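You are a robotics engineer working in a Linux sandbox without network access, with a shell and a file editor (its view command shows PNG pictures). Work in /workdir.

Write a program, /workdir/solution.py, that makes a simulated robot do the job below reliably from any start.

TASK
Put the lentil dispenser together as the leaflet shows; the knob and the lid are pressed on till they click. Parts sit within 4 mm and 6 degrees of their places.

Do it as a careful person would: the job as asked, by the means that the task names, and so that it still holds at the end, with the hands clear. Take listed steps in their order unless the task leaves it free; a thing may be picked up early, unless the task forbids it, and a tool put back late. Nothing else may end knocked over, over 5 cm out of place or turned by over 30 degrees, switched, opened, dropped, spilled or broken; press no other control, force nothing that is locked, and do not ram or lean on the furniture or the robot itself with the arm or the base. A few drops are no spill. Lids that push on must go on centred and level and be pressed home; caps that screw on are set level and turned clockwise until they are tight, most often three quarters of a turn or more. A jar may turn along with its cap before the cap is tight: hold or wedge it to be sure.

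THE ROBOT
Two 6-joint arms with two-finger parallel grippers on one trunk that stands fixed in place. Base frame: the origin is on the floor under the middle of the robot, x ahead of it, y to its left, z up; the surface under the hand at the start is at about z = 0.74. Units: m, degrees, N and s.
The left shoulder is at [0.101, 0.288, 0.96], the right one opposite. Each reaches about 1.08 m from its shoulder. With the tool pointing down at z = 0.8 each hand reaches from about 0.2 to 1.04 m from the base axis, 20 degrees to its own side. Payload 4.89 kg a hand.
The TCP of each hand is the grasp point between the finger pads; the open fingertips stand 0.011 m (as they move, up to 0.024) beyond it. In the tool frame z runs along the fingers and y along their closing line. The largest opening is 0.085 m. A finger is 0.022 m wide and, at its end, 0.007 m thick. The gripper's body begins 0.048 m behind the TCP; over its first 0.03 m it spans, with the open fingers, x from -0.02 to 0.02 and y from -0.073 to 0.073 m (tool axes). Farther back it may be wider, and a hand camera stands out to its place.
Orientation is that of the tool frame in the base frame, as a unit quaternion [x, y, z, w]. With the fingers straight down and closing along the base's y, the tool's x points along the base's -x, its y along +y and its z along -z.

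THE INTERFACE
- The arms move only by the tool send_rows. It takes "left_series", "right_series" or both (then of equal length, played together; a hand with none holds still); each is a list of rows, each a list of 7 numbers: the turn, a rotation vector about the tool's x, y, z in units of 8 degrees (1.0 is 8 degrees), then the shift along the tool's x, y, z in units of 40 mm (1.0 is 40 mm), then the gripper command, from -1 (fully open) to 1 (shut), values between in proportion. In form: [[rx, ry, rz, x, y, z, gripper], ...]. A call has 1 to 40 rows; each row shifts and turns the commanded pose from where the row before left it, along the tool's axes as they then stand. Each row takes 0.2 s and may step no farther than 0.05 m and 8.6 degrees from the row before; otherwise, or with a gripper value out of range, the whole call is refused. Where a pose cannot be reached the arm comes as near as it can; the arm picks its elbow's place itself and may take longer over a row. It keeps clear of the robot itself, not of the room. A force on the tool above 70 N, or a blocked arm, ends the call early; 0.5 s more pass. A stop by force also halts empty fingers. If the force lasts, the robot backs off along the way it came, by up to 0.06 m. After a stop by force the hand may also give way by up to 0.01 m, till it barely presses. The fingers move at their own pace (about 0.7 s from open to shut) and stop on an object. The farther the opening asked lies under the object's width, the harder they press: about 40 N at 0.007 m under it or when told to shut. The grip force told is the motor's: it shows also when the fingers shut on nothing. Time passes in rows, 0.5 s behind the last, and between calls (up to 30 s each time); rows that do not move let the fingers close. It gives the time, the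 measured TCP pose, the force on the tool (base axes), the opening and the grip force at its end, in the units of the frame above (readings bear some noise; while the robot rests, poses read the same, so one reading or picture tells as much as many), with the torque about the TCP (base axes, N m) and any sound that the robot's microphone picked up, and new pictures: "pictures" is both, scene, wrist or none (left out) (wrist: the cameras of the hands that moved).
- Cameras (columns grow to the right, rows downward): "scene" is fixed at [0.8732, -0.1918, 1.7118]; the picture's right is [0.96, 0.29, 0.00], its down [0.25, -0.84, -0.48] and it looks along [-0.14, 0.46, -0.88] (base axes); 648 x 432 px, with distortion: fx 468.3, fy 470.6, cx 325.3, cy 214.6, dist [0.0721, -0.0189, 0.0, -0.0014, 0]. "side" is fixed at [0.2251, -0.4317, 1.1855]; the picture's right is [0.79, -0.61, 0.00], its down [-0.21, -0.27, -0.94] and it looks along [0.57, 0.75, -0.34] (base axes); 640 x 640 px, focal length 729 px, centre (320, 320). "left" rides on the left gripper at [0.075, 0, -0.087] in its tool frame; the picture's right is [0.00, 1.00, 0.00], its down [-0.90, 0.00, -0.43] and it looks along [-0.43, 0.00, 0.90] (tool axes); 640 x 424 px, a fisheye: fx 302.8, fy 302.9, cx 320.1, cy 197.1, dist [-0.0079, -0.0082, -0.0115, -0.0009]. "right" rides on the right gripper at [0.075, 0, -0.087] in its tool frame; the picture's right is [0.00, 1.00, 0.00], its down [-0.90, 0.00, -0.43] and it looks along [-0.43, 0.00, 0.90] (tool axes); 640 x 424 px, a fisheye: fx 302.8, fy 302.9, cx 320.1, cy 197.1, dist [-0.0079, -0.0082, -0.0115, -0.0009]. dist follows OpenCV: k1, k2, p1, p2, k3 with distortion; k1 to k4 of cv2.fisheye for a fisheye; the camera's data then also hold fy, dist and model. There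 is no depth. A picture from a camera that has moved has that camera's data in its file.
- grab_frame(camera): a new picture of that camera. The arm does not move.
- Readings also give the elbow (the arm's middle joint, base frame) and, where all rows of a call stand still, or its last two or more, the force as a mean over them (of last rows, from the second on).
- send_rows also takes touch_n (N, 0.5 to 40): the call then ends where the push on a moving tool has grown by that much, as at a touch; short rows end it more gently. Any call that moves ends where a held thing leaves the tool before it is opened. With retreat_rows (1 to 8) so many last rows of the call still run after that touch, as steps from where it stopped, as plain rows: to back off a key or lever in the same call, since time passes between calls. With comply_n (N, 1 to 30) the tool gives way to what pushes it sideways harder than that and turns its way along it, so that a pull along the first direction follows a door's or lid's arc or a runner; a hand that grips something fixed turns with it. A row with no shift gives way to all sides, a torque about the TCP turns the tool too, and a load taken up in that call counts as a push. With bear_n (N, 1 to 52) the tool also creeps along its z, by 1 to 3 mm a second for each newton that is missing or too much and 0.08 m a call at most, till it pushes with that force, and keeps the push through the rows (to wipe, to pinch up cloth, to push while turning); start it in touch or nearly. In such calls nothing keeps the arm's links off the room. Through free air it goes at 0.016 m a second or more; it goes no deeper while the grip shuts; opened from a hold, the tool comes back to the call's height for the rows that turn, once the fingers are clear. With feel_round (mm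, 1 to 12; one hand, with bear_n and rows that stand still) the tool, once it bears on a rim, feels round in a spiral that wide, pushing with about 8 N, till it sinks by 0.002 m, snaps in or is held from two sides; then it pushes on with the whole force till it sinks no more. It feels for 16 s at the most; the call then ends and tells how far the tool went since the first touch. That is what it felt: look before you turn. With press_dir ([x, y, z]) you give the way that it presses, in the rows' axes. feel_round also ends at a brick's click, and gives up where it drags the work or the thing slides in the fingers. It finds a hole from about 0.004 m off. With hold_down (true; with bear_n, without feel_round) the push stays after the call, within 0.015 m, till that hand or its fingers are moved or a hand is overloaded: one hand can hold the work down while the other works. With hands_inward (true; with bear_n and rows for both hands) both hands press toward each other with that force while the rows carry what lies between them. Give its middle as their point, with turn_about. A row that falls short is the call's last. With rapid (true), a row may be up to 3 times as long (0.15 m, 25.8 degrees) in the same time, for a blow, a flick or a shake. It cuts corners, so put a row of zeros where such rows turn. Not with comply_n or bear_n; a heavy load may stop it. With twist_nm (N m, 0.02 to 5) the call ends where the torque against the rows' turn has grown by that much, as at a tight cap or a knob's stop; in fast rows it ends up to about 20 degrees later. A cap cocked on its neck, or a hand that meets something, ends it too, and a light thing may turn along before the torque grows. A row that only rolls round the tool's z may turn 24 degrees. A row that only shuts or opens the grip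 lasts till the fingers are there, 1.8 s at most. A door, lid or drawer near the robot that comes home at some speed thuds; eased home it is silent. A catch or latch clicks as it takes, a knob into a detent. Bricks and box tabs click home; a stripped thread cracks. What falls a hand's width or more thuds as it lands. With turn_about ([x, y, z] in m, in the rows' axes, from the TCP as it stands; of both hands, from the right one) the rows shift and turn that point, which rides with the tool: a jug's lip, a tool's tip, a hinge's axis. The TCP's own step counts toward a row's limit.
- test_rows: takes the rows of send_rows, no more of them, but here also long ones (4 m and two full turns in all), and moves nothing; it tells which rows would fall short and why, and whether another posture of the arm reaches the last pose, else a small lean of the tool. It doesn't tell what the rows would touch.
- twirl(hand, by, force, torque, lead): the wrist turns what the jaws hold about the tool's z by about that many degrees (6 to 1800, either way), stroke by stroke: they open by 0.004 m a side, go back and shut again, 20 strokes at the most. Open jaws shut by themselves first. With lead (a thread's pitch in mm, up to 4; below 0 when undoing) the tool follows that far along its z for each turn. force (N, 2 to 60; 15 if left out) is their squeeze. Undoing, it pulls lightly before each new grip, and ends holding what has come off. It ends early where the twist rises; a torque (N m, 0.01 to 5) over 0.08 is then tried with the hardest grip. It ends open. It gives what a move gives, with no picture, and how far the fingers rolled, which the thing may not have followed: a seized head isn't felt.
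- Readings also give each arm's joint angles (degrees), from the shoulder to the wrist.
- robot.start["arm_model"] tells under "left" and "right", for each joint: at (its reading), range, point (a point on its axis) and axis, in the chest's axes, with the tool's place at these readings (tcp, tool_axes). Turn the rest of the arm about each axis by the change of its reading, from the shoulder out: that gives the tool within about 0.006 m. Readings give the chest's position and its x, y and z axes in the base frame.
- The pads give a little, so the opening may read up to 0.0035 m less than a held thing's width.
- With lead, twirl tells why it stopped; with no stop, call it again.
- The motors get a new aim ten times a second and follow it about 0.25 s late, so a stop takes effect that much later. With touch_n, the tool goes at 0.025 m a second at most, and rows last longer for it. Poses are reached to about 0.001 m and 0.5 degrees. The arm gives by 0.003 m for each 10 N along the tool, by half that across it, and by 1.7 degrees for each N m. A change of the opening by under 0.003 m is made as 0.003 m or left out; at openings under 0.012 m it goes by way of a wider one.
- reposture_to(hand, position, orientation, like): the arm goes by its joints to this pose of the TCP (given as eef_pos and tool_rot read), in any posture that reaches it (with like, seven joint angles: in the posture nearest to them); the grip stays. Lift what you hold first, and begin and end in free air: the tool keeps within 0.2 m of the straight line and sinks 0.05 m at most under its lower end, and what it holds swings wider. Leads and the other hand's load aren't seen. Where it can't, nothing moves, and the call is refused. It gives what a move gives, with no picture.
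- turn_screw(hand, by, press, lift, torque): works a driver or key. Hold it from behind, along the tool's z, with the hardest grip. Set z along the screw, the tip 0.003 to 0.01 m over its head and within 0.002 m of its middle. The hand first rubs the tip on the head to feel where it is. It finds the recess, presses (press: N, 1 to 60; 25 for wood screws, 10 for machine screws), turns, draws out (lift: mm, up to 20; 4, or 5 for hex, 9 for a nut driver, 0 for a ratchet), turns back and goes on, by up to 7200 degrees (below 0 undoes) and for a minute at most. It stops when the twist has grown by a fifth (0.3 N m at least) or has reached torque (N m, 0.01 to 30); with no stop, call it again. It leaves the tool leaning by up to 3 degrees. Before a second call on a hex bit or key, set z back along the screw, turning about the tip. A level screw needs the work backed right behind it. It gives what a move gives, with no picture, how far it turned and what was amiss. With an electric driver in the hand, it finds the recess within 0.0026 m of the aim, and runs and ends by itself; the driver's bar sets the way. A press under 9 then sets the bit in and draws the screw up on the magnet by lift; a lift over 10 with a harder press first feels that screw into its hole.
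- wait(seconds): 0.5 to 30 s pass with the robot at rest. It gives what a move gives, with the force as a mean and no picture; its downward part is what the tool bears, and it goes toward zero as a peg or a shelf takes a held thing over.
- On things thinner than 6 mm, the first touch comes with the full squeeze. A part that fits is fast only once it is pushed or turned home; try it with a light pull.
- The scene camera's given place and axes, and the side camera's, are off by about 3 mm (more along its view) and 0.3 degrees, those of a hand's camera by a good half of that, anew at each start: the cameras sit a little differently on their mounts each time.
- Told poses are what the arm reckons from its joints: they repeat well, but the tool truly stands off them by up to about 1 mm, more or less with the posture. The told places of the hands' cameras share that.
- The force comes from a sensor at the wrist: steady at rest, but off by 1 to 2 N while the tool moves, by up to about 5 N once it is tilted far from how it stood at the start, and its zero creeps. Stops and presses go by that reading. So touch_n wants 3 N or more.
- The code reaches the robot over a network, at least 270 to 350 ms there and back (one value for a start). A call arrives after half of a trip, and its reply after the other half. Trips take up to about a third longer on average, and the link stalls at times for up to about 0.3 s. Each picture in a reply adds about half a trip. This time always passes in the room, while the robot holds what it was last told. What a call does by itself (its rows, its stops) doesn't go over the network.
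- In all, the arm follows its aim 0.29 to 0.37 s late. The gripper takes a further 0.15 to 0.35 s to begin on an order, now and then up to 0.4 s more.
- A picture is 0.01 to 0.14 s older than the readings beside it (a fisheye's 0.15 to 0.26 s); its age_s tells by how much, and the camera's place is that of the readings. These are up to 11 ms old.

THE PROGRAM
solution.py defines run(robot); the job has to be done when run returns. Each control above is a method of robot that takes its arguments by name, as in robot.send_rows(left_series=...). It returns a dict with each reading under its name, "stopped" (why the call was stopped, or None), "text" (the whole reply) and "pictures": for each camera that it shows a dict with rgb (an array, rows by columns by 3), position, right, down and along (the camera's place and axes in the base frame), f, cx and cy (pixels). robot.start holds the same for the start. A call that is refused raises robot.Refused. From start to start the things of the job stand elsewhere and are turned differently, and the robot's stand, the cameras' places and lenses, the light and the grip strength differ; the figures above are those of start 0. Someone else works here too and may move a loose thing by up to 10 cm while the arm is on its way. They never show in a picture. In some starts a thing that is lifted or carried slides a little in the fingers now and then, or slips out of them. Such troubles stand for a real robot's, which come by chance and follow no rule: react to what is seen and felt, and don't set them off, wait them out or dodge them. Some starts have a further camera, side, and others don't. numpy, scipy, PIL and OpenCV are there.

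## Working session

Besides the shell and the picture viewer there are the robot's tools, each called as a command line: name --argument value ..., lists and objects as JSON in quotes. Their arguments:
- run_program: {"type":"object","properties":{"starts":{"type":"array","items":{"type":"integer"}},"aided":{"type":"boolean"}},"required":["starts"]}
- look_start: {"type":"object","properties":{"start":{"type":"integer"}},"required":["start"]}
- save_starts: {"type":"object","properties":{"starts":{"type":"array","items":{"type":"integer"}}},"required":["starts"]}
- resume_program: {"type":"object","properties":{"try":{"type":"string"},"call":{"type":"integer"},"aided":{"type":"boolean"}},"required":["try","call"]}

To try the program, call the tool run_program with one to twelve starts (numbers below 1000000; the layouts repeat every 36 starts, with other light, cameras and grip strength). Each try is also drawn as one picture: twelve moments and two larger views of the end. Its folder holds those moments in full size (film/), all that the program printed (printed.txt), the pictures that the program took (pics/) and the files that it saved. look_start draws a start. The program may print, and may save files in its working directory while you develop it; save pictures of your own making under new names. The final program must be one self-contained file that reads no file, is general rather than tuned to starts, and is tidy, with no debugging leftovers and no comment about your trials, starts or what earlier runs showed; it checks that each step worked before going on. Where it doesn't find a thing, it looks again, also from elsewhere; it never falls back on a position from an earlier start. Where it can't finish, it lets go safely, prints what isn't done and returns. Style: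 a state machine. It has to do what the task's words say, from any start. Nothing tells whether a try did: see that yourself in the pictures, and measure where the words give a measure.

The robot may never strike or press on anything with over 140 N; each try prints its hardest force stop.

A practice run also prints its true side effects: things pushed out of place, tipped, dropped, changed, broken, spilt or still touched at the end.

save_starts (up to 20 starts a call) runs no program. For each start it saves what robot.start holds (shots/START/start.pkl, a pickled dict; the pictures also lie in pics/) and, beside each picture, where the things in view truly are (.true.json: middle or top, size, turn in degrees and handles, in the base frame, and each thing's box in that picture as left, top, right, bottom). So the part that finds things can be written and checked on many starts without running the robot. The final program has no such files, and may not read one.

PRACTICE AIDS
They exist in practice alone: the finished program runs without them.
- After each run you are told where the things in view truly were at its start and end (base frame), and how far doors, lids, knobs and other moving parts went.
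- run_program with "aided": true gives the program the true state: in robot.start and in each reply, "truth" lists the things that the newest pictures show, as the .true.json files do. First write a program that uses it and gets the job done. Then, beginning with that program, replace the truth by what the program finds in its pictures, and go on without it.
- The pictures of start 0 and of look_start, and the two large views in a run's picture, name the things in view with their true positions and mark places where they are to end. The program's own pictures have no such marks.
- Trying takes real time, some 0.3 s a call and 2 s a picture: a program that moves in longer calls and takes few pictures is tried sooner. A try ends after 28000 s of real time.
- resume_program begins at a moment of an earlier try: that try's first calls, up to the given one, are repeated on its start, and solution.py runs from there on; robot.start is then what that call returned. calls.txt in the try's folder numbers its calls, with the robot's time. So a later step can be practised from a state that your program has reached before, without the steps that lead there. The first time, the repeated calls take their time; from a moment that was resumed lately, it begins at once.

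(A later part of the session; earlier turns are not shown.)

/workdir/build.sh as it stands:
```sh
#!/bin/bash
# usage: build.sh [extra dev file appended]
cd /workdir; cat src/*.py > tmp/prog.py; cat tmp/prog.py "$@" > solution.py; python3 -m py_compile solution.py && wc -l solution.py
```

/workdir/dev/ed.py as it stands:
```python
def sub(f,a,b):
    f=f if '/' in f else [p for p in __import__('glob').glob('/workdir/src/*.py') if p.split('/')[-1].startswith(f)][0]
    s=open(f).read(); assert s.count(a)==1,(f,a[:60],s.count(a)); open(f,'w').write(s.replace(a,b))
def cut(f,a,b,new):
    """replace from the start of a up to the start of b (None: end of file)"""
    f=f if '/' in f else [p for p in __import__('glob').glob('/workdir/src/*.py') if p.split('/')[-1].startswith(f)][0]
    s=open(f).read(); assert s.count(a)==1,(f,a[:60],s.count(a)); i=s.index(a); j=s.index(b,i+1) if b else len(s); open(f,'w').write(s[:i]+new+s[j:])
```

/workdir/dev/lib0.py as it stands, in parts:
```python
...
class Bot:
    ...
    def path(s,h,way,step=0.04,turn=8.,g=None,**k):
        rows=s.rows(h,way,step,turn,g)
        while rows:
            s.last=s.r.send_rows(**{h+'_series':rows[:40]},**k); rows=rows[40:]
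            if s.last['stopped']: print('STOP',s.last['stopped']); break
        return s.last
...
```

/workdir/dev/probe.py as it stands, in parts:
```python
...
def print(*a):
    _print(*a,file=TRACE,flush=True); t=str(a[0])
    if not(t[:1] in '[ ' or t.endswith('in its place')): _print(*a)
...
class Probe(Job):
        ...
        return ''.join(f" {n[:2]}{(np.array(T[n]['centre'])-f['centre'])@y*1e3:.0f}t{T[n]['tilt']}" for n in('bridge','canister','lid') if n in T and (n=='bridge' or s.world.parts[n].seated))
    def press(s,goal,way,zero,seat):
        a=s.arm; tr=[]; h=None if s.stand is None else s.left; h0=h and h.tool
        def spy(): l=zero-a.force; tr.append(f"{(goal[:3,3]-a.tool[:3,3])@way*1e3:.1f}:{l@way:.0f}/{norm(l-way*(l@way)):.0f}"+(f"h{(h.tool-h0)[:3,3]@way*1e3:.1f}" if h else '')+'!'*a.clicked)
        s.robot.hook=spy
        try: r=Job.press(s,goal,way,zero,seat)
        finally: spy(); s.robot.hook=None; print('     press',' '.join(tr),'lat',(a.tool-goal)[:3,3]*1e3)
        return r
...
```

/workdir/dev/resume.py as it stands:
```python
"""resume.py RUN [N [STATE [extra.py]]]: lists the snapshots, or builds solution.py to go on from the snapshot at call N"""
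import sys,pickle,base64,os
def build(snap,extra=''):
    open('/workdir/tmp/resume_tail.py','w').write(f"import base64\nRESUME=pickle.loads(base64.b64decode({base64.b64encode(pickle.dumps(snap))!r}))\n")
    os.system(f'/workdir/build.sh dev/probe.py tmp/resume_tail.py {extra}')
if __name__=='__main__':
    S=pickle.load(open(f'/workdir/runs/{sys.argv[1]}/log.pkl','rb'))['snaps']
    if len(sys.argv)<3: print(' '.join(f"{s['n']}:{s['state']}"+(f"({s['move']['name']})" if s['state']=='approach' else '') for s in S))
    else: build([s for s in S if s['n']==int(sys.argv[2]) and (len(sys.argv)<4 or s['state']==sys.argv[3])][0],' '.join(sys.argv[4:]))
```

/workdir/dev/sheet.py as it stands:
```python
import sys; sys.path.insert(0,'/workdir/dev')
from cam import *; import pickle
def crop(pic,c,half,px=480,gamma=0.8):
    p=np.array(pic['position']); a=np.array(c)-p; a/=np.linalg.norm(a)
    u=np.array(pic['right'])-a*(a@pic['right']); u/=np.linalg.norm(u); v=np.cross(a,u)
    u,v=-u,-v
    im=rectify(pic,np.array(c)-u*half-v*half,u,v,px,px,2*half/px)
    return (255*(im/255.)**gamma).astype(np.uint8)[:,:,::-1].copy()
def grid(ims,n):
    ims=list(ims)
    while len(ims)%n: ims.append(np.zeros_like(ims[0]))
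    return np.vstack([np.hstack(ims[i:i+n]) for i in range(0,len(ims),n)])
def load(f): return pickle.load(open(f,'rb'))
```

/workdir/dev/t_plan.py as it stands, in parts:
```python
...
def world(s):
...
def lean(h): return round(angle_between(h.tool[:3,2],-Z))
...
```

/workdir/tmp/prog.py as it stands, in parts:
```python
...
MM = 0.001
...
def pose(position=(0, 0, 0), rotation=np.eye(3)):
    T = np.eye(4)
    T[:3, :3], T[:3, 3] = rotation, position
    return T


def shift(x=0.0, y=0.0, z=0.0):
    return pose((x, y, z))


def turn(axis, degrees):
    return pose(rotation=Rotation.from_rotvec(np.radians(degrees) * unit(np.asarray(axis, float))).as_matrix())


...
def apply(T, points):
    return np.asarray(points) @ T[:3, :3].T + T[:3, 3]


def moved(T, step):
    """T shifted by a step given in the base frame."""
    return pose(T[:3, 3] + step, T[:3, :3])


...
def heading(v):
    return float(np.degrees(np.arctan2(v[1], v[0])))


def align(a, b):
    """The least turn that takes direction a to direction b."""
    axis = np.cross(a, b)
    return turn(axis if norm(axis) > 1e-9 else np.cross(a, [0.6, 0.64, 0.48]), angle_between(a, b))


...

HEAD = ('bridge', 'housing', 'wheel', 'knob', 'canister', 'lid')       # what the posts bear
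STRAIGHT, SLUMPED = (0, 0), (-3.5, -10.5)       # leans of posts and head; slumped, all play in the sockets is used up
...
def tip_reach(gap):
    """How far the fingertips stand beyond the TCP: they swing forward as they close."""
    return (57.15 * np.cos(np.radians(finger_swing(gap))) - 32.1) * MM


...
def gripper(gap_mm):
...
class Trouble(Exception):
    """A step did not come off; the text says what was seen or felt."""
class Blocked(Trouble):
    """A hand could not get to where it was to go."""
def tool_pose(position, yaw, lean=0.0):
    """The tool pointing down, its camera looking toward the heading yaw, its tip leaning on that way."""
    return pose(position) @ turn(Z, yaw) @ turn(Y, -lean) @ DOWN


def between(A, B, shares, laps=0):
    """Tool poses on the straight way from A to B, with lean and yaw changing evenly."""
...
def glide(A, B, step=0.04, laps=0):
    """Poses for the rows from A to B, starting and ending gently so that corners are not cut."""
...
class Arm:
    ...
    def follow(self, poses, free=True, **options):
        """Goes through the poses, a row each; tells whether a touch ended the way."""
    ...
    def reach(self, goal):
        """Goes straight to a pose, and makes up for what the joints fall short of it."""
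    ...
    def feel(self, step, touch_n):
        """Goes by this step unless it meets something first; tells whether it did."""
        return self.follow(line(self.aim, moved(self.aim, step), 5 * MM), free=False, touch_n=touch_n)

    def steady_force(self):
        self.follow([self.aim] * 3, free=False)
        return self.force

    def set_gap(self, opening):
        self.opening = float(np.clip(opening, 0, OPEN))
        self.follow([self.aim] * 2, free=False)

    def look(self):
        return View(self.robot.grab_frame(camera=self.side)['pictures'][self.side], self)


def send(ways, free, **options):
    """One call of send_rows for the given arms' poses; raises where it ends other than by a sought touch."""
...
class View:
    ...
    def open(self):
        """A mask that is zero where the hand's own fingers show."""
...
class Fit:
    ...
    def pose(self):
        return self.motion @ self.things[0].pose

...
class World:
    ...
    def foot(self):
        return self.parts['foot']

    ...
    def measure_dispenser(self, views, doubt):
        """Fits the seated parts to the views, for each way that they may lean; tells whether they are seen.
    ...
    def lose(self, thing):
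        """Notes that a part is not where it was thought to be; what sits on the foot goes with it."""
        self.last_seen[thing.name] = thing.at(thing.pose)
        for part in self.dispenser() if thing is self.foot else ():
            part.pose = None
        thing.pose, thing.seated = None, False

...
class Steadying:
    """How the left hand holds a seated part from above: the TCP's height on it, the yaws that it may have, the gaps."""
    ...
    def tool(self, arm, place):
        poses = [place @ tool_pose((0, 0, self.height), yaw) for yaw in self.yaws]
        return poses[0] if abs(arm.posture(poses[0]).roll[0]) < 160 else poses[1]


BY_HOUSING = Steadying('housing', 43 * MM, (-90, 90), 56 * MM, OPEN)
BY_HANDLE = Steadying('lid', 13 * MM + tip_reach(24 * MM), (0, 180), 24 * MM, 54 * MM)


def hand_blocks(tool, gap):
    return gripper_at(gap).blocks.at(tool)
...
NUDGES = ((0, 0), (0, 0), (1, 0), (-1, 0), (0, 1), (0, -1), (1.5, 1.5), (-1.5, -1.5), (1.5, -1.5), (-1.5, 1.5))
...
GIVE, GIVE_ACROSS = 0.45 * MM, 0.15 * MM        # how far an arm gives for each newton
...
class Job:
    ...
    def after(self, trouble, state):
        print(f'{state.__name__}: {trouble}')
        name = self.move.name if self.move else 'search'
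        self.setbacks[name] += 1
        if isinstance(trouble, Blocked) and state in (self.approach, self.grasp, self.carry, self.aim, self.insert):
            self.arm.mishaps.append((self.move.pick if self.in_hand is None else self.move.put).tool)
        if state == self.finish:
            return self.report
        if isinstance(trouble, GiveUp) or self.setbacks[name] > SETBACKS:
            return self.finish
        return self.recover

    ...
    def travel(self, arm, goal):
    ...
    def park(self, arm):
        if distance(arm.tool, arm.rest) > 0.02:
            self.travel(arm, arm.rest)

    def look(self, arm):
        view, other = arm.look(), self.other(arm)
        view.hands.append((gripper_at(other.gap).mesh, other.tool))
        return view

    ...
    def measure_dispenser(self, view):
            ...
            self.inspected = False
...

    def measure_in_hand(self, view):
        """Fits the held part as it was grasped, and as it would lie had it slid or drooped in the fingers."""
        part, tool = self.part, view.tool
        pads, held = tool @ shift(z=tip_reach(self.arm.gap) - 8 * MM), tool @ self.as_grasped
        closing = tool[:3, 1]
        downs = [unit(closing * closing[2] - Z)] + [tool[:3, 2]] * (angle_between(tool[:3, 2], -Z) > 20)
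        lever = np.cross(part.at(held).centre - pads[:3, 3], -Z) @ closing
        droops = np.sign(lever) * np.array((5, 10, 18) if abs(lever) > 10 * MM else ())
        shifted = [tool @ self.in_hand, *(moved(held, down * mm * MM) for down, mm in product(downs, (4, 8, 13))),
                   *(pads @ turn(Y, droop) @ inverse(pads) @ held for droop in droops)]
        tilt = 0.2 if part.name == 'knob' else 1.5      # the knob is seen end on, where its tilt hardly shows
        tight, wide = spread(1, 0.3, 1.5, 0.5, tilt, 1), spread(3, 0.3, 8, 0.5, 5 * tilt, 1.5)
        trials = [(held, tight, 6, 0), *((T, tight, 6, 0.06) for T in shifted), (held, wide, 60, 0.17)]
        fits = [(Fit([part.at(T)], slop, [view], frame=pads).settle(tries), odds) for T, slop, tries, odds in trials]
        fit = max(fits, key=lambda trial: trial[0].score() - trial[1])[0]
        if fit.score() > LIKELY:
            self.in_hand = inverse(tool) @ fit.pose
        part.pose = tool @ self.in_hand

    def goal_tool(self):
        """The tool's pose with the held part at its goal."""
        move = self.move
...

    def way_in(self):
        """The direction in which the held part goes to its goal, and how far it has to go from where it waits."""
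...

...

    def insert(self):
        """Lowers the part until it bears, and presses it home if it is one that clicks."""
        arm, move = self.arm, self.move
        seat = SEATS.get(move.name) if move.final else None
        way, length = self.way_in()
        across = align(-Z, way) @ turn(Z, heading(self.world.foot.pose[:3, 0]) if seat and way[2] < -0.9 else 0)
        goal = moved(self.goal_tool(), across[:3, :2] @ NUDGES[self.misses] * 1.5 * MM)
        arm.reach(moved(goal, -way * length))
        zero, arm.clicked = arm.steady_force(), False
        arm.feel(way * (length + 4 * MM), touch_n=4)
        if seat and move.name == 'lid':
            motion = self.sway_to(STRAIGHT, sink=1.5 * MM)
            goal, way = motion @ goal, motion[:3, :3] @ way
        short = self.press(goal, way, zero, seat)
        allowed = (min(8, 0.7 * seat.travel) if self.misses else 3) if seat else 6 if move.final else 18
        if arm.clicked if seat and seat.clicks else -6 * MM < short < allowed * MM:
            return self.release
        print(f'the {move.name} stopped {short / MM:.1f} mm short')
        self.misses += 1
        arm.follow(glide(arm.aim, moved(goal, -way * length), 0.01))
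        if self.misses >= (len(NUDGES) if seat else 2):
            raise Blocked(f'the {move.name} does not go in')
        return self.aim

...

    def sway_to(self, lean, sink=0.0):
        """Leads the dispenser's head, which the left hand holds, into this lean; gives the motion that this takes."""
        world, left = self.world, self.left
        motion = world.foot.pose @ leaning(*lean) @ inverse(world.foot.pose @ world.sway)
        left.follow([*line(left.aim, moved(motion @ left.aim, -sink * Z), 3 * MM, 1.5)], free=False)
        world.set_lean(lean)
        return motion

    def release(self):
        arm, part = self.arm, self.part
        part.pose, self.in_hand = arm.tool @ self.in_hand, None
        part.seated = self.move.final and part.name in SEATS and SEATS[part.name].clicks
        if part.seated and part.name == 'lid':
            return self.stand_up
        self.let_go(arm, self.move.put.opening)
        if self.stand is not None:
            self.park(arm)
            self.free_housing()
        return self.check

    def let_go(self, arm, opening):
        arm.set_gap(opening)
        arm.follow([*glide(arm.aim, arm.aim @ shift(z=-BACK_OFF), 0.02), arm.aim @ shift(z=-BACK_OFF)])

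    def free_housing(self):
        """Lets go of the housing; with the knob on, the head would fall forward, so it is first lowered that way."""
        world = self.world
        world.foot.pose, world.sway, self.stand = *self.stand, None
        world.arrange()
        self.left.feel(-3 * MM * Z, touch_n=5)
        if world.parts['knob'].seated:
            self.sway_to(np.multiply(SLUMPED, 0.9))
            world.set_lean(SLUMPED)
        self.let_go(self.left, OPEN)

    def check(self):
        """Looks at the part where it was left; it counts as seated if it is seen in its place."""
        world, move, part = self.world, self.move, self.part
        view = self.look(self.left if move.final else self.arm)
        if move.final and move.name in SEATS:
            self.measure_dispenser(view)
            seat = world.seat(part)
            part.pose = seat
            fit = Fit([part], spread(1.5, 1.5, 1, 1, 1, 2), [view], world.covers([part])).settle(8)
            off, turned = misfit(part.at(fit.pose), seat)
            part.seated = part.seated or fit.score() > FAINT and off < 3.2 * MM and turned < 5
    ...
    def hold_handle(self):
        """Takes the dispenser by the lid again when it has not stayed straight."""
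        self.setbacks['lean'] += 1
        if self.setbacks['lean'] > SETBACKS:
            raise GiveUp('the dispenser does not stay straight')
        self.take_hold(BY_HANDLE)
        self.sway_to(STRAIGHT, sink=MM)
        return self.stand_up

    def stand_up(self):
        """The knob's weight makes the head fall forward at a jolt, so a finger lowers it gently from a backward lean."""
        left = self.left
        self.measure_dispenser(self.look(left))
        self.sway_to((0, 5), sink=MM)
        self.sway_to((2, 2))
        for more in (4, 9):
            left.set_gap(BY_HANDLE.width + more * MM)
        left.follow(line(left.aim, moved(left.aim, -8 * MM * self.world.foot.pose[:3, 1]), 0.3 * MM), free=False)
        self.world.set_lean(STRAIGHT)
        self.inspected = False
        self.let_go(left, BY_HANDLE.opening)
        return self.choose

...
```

```bash
cd /workdir && cat > tmp/t13.py <<'E'
import sys,glob,pickle,re; sys.path[:0]=['/workdir/dev']
from data import *
for run in sorted(glob.glob('runs/02[89]*')+glob.glob('runs/03*')):
    try: D=pickle.load(open(run+'/log.pkl','rb'))
    except Exception: continue
    out=[]; last=None
    for e in D['log']:
        if 'knob' not in e['seated'] or e['state'] not in('check','inspect','stand_up'): continue
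        T={t['name']:t for t in e['truth']}
        if not all(k in T for k in('paddle wheel','turning knob','wheel housing')): continue
        y=e['poses']['foot'][:3,1]; c=lambda n:np.array(T[n]['centre'])@y*1e3
        t=T['wheel housing']['tilt']
        s=f"{e['state'][:2]} t{t} w{c('paddle wheel')-c('wheel housing')+8*np.sin(np.radians(t)):.0f} k{(c('turning knob')-c('wheel housing')+8*np.sin(np.radians(t)))/np.cos(np.radians(t)):.0f}"
        if (e['state'],t)!=last: out.append(s)
        last=(e['state'],t)
    print(run[5:],' | '.join(out[:12]))
E
python3 tmp/t13.py; python3 dev/resume.py 030_start110 | tr ' ' '\n' | tail -42 | tr '\n' ' '
```

```text
028_start15 ch t0 w-5 k-41 | st t0 w-5 k-41 | in t0 w-5 k-41
028_start17 ch t0 w-5 k-41 | st t0 w-5 k-41 | in t0 w-5 k-41
028_start26 ch t2 w-6 k-41 | st t1 w-7 k-42 | in t11 w-7 k-43 | st t0 w-7 k-43 | in t0 w-7 k-43
029_start100 ch t0 w-6 k-42 | ch t1 w-5 k-41 | st t0 w-4 k-41 | in t0 w-6 k-42
029_start107 
029_start76 ch t0 w-6 k-42 | st t0 w-7 k-43 | in t0 w-6 k-42
029_start80 ch t4 w-8 k-44 | ch t11 w-8 k-44 | in t11 w-8 k-44 | ch t10 w-8 k-44 | st t1 w-8 k-44 | in t11 w-8 k-44 | st t1 w-8 k-43 | in t0 w-8 k-45
029_start92 ch t0 w-6 k-41 | st t0 w-4 k-40 | in t0 w-5 k-41
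029_start93 ch t0 w-4 k-41 | ch t10 w-5 k-42 | st t0 w-7 k-43 | in t0 w-7 k-44
030_start107 ch t10 w-5 k-42 | st t0 w-7 k-43 | in t1 w-7 k-43
030_start110 ch t9 w-5 k-42 | ch t11 w-5 k-41 | st t1 w-8 k-44 | in t11 w-8 k-44 | st t1 w-8 k-45 | in t11 w-8 k-44 | st t1 w-8 k-43 | in t3 w-9 k-44 | st t0 w-8 k-44 | in t11 w-8 k-44 | st t2 w-9 k-44 | in t11 w-7 k-44
030_start111 ch t9 w-5 k-41 | ch t10 w-6 k-42 | st t0 w-6 k-42 | in t0 w-6 k-43
030_start113 ch t9 w-6 k-42 | ch t10 w-7 k-43 | st t1 w-7 k-43 | in t1 w-7 k-43
030_start114 ch t9 w-6 k-42 | ch t10 w-7 k-43 | st t0 w-8 k-44 | in t0 w-9 k-45
030_start115 ch t10 w-6 k-42 | ch t11 w-6 k-42 | st t0 w-7 k-44 | in t11 w-8 k-44 | st t1 w-8 k-44 | in t1 w-7 k-43
030_start118 ch t8 w-5 k-41 | ch t11 w-5 k-41 | st t1 w-9 k-45 | in t1 w-8 k-45
030_start119 ch t9 w-5 k-40 | ch t10 w-5 k-40 | st t0 w-5 k-41 | in t2 w-5 k-41 | st t0 w-6 k-42 | in t2 w-5 k-41 | st t0 w-5 k-41 | in t0 w-5 k-41
030_start120 
417:release 417:stand_up 425:choose 425:inspect 429:choose 429:hold_handle 435:stand_up 443:choose 443:inspect 447:choose 447:hold_handle 453:stand_up 461:choose 461:inspect 465:choose 465:hold_handle 471:stand_up 479:choose 479:inspect 483:choose 483:hold_handle 489:stand_up 497:choose 497:inspect 501:choose 501:hold_handle 507:stand_up 515:choose 515:inspect 519:choose 519:hold_handle 525:stand_up 533:choose 533:inspect 537:choose 537:hold_handle 546:stand_up 554:choose 554:inspect 558:choose 558:finish 559:report 
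```

```bash
cd /workdir; grep -B2 -A1 -E "wheel stopped" runs/030_start111/trace.txt | sed -e 's/aim [0-9 ]* \([a-z]\)/aim \1/' | cut -c1-260; grep -B2 -A2 -E "post stopped" runs/030_start113/trace.txt | sed -e 's/aim [0-9 ]* \([a-z]\)/aim \1/' | cut -c1-260; grep -h -E "stopped .* short" runs/02[89]*/trace.txt runs/030*/trace.txt | grep -v knob; grep -n "HOVER\|BACK_OFF =" src/*.py | head -3; sed -n 1,94p src/f_plan.py
```

```text
[276 t544] aim whee[ 0.6  0.3 -0.6] y-80 t90 hous[ 0.5 -0.5  0.4] y100 t0 slip[-1.3  0.2 -0.1  0.   0.2 -0.2]
     press 21.7:0/0 21.2:4/1 20.8:8/2 20.3:11/3 19.4:16/4 20.7:2/0 lat [-1.2  0.  20.7]
the wheel stopped 19.4 mm short
[286 t562] aim whee[ 0.1  0.2 -0.2] y-80 t90 hous[ 1.6  0.2 -0.3] y100 t0 slip[-0.1 -0.   0.1 -0.   0.  -0.1]
     press 21.5:2/0 21.1:6/1 20.7:10/2 20.1:14/3 19.6:17/4 20.7:3/0 lat [-2.  -0.  20.7]
the wheel stopped 19.6 mm short
[297 t581] aim whee[ 0.8 -0.2  0. ] y-80 t90 hous[ 1.6  0.2 -0.1] y100 t0 slip[ 0.   0.  -0.1  0.  -0.1  0.2]
     press 21.8:2/0 21.4:6/2 21.0:10/2 20.4:14/3 19.9:16/3 20.8:3/1 lat [-1.6  0.6 20.8]
the wheel stopped 19.9 mm short
[307 t599] aim whee[ 0.8 -0.4 -0.2] y-80 t91 hous[ 0.7 -1.   0. ] y100 t0 slip[-0.1  0.   0.  -0.  -0.2  0. ]
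[117 t243] aim firs[ 0.3 -0.1 -0.1] y-83 t0 foot[ 2.7  0.6 -1.7] y97 t0 slip[ 0.2 -0.2  0.3 -0.  -0.  -0.2]
     press 18.3:0/1 17.3:4/1 16.8:9/4 16.6:0/1 lat [-1.1 -0.8 16.6]
the first post stopped 16.8 mm short
[128 t260] aim firs[-0.   0.5 -0.3] y-83 t1 foot[ 2.8  0.7 -1.8] y97 t0 slip[-0.  -0.   0.  -0.   0.4  0. ]
     press 18.7:2/1 17.4:4/3 17.0:9/4 16.8:2/2 lat [-1.4 -0.5 16.8]
the first post stopped 17.0 mm short
[138 t275] aim firs[-0.4  0.2  0.5] y-83 t0 foot[ 2.7  0.7 -1.7] y97 t0 slip[-0.1  0.  -0.   0.   0.3  0. ]
     press 16.5:1/1 16.1:4/2 11.8:1/3 9.5:1/3 6.7:1/2 3.8:1/1 1.9:2/3 1.8:7/3 1.8:14/4 1.8:18/4 1.9:-0/3 lat [-1.7 -0.1  1.9]
the canister stopped 4.1 mm short
the canister stopped 4.7 mm short
the canister stopped 11.0 mm short
the canister stopped 5.0 mm short
the canister stopped 5.2 mm short
the canister stopped 5.0 mm short
the canister stopped 10.7 mm short
the canister stopped 6.5 mm short
the canister stopped 11.0 mm short
the canister stopped 3.7 mm short
the wheel stopped 19.4 mm short
the wheel stopped 19.6 mm short
the wheel stopped 19.9 mm short
the first post stopped 16.8 mm short
the first post stopped 17.0 mm short
src/f_plan.py:47:BACK_OFF = 70 * MM              # from where a hand looks before it closes in
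src/f_plan.py:48:HOVER = 12 * MM                 # how far before its seat's rim a part waits
src/f_plan.py:224:        entry = -carrier[:3, :3] @ seat.way * (seat.travel * MM + HOVER)


# ---------------------------------------------------------------- planning

def clearance(arm, tool, gap, obstacles, load=None):
    """The room that the hand at this pose and opening, its wrist and its load's points have."""
    hand = gripper_at(gap)
    return min(obstacles.room(apply(tool, hand.points), hand.radii),
               obstacles.room(arm.posture(tool).knuckles[0], 0.065),
               np.inf if load is None else obstacles.room(apply(tool, load)))


def route(arm, start, goal, gap, obstacles, load=None):
    """The legs (from, to, laps of yaw) of the lowest clear way between two tool poses, or None."""
    at_ends = [clearance(arm, T, gap, obstacles, load) - MM for T in (start, goal)]
    rolls = arm.posture([start, goal]).roll

    def clear(leg):
        poses = line(*leg[:2], 15 * MM, laps=leg[2])
        posture = arm.posture([leg[0], *poses])
        if posture.slack[1:].min() < -4 * MM or np.abs(np.diff(posture.roll)).max() > 90:
            return False
        for T in poses[np.argsort(np.arange(len(poses)) % 4, kind='stable')]:
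            wanted = min(15 * MM, *(room + 0.15 * max(0.0, distance(T, end) - 0.04) if room > 0
                                    else room for room, end in zip(at_ends, (start, goal))))
            if clearance(arm, T, gap, obstacles, load) < wanted:
                return False
        return True

    def via(T, height, pull):
        inward = unit((arm.base - T[:3, 3]) * (1, 1, 0))
        return moved(T, Z * max(0.0, height - T[2, 3]) + inward * pull)

    lowest = min(start[2, 3], goal[2, 3])
    for rise, pulls in sorted(product(np.arange(0, 0.4, 0.03), product((0, 0.04, 0.15), repeat=2)),
                              key=lambda option: option[0] + 2 * sum(option[1])):
        a, b = via(start, lowest + rise, pulls[0]), via(goal, lowest + rise, pulls[1])
        laps = (0, -1, 1) if abs(rolls[0] - rolls[1]) > 90 else (0,)
        across = next((leg for leg in ((a, b, k) for k in laps) if clear(leg)), None)
        if across:
            ends = [leg for leg in ((start, a, 0), (b, goal, 0)) if distance(*leg[:2]) > 0]
            if all(map(clear, ends)):
                return [leg for leg in ((start, a, 0), across, (b, goal, 0)) if leg is across or distance(*leg[:2]) > 0]
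    return None


BACK_OFF = 70 * MM              # from where a hand looks before it closes in
HOVER = 12 * MM                 # how far before its seat's rim a part waits


@dataclass(eq=False)
class Grasp:
    tool: np.ndarray            # in the part's frame
    width: float
    cost: float

    @property
    def openings(self):
        return [min(OPEN, self.width + extra * MM) for extra in (24, 14, 8)]


@lru_cache(maxsize=None)
def grasps(shape):
    """All ways to take a part, but for those that its likeness when turned gives."""
    found = []
    for pinch in shape.pinches:
        level = align(Y, pinch.line) if abs(pinch.line[2]) > 0.5 else turn(Z, heading(pinch.line) - 90)
        for tilt, depth, flip in product(range(0, 360, 15), pinch.depths, (0, 180)):
            width = pinch.width * MM
            tool = pose(np.multiply(pinch.point, MM)) @ level @ turn(Y, tilt) @ turn(Z, flip)
            grasp = Grasp(tool @ shift(z=depth * MM - tip_reach(width)), width,
                          pinch.cost + 0.3 * pinch.depths.index(depth))
            hand = gripper_at(grasp.openings[-1])
            if all(shape.blocks.room(apply(grasp.tool @ shift(z=-back * MM), hand.points), hand.radii) > 1.2 * MM
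                   for back in (0, 8, 16, 28, 44)):
                found.append(grasp)
    return found


@dataclass
class Hold:
    """How a hand holds a part at one place."""
    cost: float
    turn: np.ndarray            # which of the part's like poses the grasp refers to
    tool: np.ndarray
    opening: float


class Station:
    """The holds that an arm can have on a part in a given pose.

    entry is the shift to where the part comes from or goes; closing, if given, is the line that the fingers close on.
    """
```

```bash
cd /workdir && cp -r src tmp/src_ctx_b && cat dev/ed.py && cat > tmp/e1.py <<'E'
import sys; sys.path[:0]=['/workdir/dev']
from ed import *
cut('b','@dataclass\nclass Seat:','HEAD = (','''@dataclass
class Seat:
    """Where a part belongs: on which part, how it lies there, and the way that it goes in."""
    carrier: str
    place: np.ndarray           # its pose in the carrier's frame
    travel: float               # how far it sinks in, in mm
    leeway: float               # how far short it may seem, in mm, and yet be past the rim
    way: tuple = (0, 0, -1)     # in the carrier's frame


SEATS = {       # in the leaflet's order; the knob's side is -y
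    'tray': Seat('foot', shift(z=14 * MM), 18, 8),
    'cup': Seat('tray', shift(z=4 * MM), 9, 6),
    'first post': Seat('foot', shift(-58 * MM, 0, 14 * MM), 18, 8),
    'second post': Seat('foot', shift(58 * MM, 0, 14 * MM), 18, 8),
    'bridge': Seat('foot', shift(z=84 * MM), 14, 8),
    'housing': Seat('bridge', shift(z=8 * MM), 12, 8),
    'wheel': Seat('housing', shift(0, -6.2 * MM, 39 * MM) @ turn(X, 90), 44, 8),
    'knob': Seat('housing', shift(0, -30.5 * MM, 39 * MM) @ turn(X, 90), 14, 5.5, (0, 1, 0)),
    'canister': Seat('housing', shift(z=54 * MM), 8, 5.5),
    'lid': Seat('canister', shift(z=70 * MM), 6, 4),
}

''')
sub('f','''BY_HANDLE = Steadying('lid', 13 * MM + tip_reach(24 * MM), (0, 180), 24 * MM, 54 * MM)
''','''BY_HANDLE = Steadying('lid', 13 * MM + tip_reach(24 * MM), (0, 180), 24 * MM, 54 * MM)
# In the housing's frame: the shut right hand, with its fingertips' upper edge on the middle of the knob's face.
TIPS_ON_KNOB = tool_pose((0, -50.5 * MM, 39 * MM), 90, 60) @ shift(9 * MM, 0, 0.5 * MM - tip_reach(0))
''')
sub('g','''        tilt = 0.2 if part.name == 'knob' else 1.5      # the knob is seen end on, where its tilt hardly shows
''','''        tilt, odds = (0.2, 0.15) if part.name == 'knob' else (1.5, 0.06)    # seen end on, the knob tells little
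''')
sub('g','''*((T, tight, 6, 0.06) for T in shifted), (held, wide, 60, 0.17)]''','''*((T, tight, 6, odds) for T in shifted), (held, wide, 60, odds + 0.11)]''')
cut('g','    def insert(self):','    def sway_to(','''    def across(self, way):
        """The two directions at right angles to a way in, as columns."""
        return (align(-Z, way) @ turn(Z, heading(self.world.foot.pose[:3, 0]) if way[2] < -0.9 else 0))[:3, :2]

    def insert(self):
        """Brings the part on until it bears; the lid is then straightened with the head and pressed home."""
        arm, move = self.arm, self.move
        seat = SEATS.get(move.name) if move.final else None
        way, length = self.way_in()
        goal = moved(self.goal_tool(), self.across(way) @ NUDGES[self.misses] * 1.5 * MM if seat else 0)
        arm.reach(moved(goal, -way * length))
        zero, arm.clicked = arm.steady_force(), False
        arm.feel(way * (length + (4 if seat else 20) * MM), touch_n=4)
        lid = seat is SEATS['lid']
        if lid:
            motion = self.sway_to(STRAIGHT, sink=1.5 * MM)
            goal, way = motion @ goal, motion[:3, :3] @ way
        short = self.press(goal, way, zero, seat, firmly=lid)
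        low, high = (-6, seat.leeway if self.misses else 3) if seat else (-30, 6 if move.final else 18)
        if arm.clicked or not lid and low < short / MM < high:
            return self.release
        print(f'the {move.name} stopped {short / MM:.1f} mm short')
        self.misses += 1
        arm.follow(glide(arm.aim, moved(goal, -way * length), 0.01))
        if self.misses >= (len(NUDGES) if seat else 2):
            raise Blocked(f'the {move.name} does not go in')
        return self.aim

    def press(self, goal, way, zero, seat, firmly):
        """Pushes on in small steps, giving way sideways, and lets up again; tells how far short of the goal it got.

        A part that catches on the rim is rocked to each side. While the left hand holds the housing, it pushes back.
        """
        arm, holder = self.arm, None if self.stand is None else self.left
        anchor, strokes = holder and holder.tool, list(NUDGES[2:6] if seat else ())
        for _ in range(50):
            load = zero - arm.force
            push = load @ way - (0 if holder else self.weight)
            drift = (holder.tool - anchor)[:3, 3] @ way if holder else 0.0
            short = (goal[:3, 3] - arm.tool[:3, 3]) @ way + drift
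            if firmly and short < seat.leeway * MM:
                enough = 60
            else:
                enough = 3 if not seat or short < 1.5 * MM else 14 if short < (seat.travel - 2) * MM else 7
                if strokes and push > 7 and short > 3 * MM:
                    aside = moved(arm.aim, self.across(way) @ strokes.pop(0) * 2.5 * MM)
                    arm.follow([aside, aside, arm.aim, arm.aim], free=False)
                    continue
            if push > enough or arm.clicked or short < -8 * MM:
                break
            step = np.clip(min(enough - push + 3, 6) * GIVE, MM, 3 * MM)
            yielding = np.clip(-(load - way * (load @ way)) * 0.7 * GIVE_ACROSS, -MM, MM)
            ways = {arm: [moved(arm.aim, way * (step / 2 if holder else step) + yielding)] * 2}
            if holder:
                ways[holder] = [moved(holder.aim, -way * (0.6 * drift + step / 2 * (push > 3)))] * 2
            send(ways, free=False)
        if arm.clicked:
            arm.follow([moved(arm.aim, way * 1.5 * MM)], free=False)
        eased = {arm: arm.tool, holder: anchor} if holder else {arm: arm.tool}
        send({hand: between(hand.aim, T, (0.3, 0.7, 1)) for hand, T in eased.items()}, free=False)
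        return short

''')
cut('g','    def release(self):','    def let_go(','''    def release(self):
        arm, part = self.arm, self.part
        part.pose, self.in_hand, part.seated = arm.tool @ self.in_hand, None, arm.clicked
        if part.seated and part.name == 'lid':
            return self.push_wheel
        self.let_go(arm, self.move.put.opening)
        return self.check if self.stand is None else self.press_knob

    def touch_knob(self, touch_n):
        """Puts the right hand's shut fingertips on the knob; gives the goal, the way and the force's zero for a push."""
        right, housing = self.right, self.world.parts['housing'].pose
        goal, way = housing @ TIPS_ON_KNOB, housing[:3, 1]
        right.set_gap(0)
        self.travel(right, moved(goal, -way * 0.022))
        zero = right.steady_force()
        right.feel(way * 0.03, touch_n)
        return goal, way, zero

    def leave_knob(self):
        right = self.right
        right.follow(glide(right.aim, moved(right.aim, -0.025 * self.world.foot.pose[:3, 1]), 0.01))
        self.park(right)

    def press_knob(self):
        """Presses the knob, which sits loose on the axle, home with the fingertips: between the pads it would slide."""
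        right, knob = self.right, self.part
        if not knob.seated:
            short = self.press(*self.touch_knob(4), SEATS['knob'], firmly=True)
            knob.seated = right.clicked or abs(short) < 2 * MM
        self.leave_knob()
        if not knob.seated:
            self.world.lose(knob)
            raise Trouble('the knob did not click')
        self.free_housing()
        return self.check

''')
sub('g','''        self.sway_to(STRAIGHT, sink=MM)
        return self.stand_up

    def stand_up(self):
        """The knob's weight makes the head fall forward at a jolt, so a finger lowers it gently from a backward lean."""
        left = self.left
        self.measure_dispenser(self.look(left))
        self.sway_to((0, 5), sink=MM)
        self.sway_to((2, 2))
''','''        self.sway_to(STRAIGHT, sink=MM)
        return self.push_wheel

    def push_wheel(self):
        """Leans the head back and pushes wheel and knob to their rear stop, so that they weigh less to the front."""
        self.measure_dispenser(self.look(self.left))
        self.sway_to((3.5, 5), sink=MM)
        self.touch_knob(5)
        return self.stand_up

    def stand_up(self):
        """The head falls forward at a jolt, so a finger lowers it gently from the backward lean."""
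        left = self.left
        self.leave_knob()
        self.sway_to((2, 2))
''')
sub('g','''        if state == self.finish:
            return self.report
''','''        if state in (self.push_wheel, self.finish):
            return self.stand_up if state == self.push_wheel else self.report
''')
E
python3 tmp/e1.py && sed -i 's/def press(s,goal,way,zero,seat):/def press(s,goal,way,zero,seat,firmly):/; s/Job.press(s,goal,way,zero,seat)/Job.press(s,goal,way,zero,seat,firmly)/; s/'"'"'stand_up'"'"':9/'"'"'push_wheel'"'"':9/' dev/probe.py && grep -n "clicks" src/*.py dev/probe.py; ./build.sh dev/probe.py && python3 -c "
import sys; sys.path[:0]=['tmp']
from prog import *
T=TIPS_ON_KNOB; P=apply(T,gripper(0).points); k=P[:,1]>P[:,1].max()-.0007; print(P[k].mean(0)*1e3,P[:,1].max(),T.round(3))"
```

```text
def sub(f,a,b):
    f=f if '/' in f else [p for p in __import__('glob').glob('/workdir/src/*.py') if p.split('/')[-1].startswith(f)][0]
    s=open(f).read(); assert s.count(a)==1,(f,a[:60],s.count(a)); open(f,'w').write(s.replace(a,b))
def cut(f,a,b,new):
    """replace from the start of a up to the start of b (None: end of file)"""
    f=f if '/' in f else [p for p in __import__('glob').glob('/workdir/src/*.py') if p.split('/')[-1].startswith(f)][0]
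    s=open(f).read(); assert s.count(a)==1,(f,a[:60],s.count(a)); i=s.index(a); j=s.index(b,i+1) if b else len(s); open(f,'w').write(s[:i]+new+s[j:])
2338 solution.py
[-1.08420217e-15 -5.07901239e+01  3.86828805e+01] -0.050667385608089255 [[-0.    -1.     0.    -0.   ]
 [-0.5    0.     0.866 -0.076]
 [-0.866  0.    -0.5    0.043]
 [ 0.     0.     0.     1.   ]]
```

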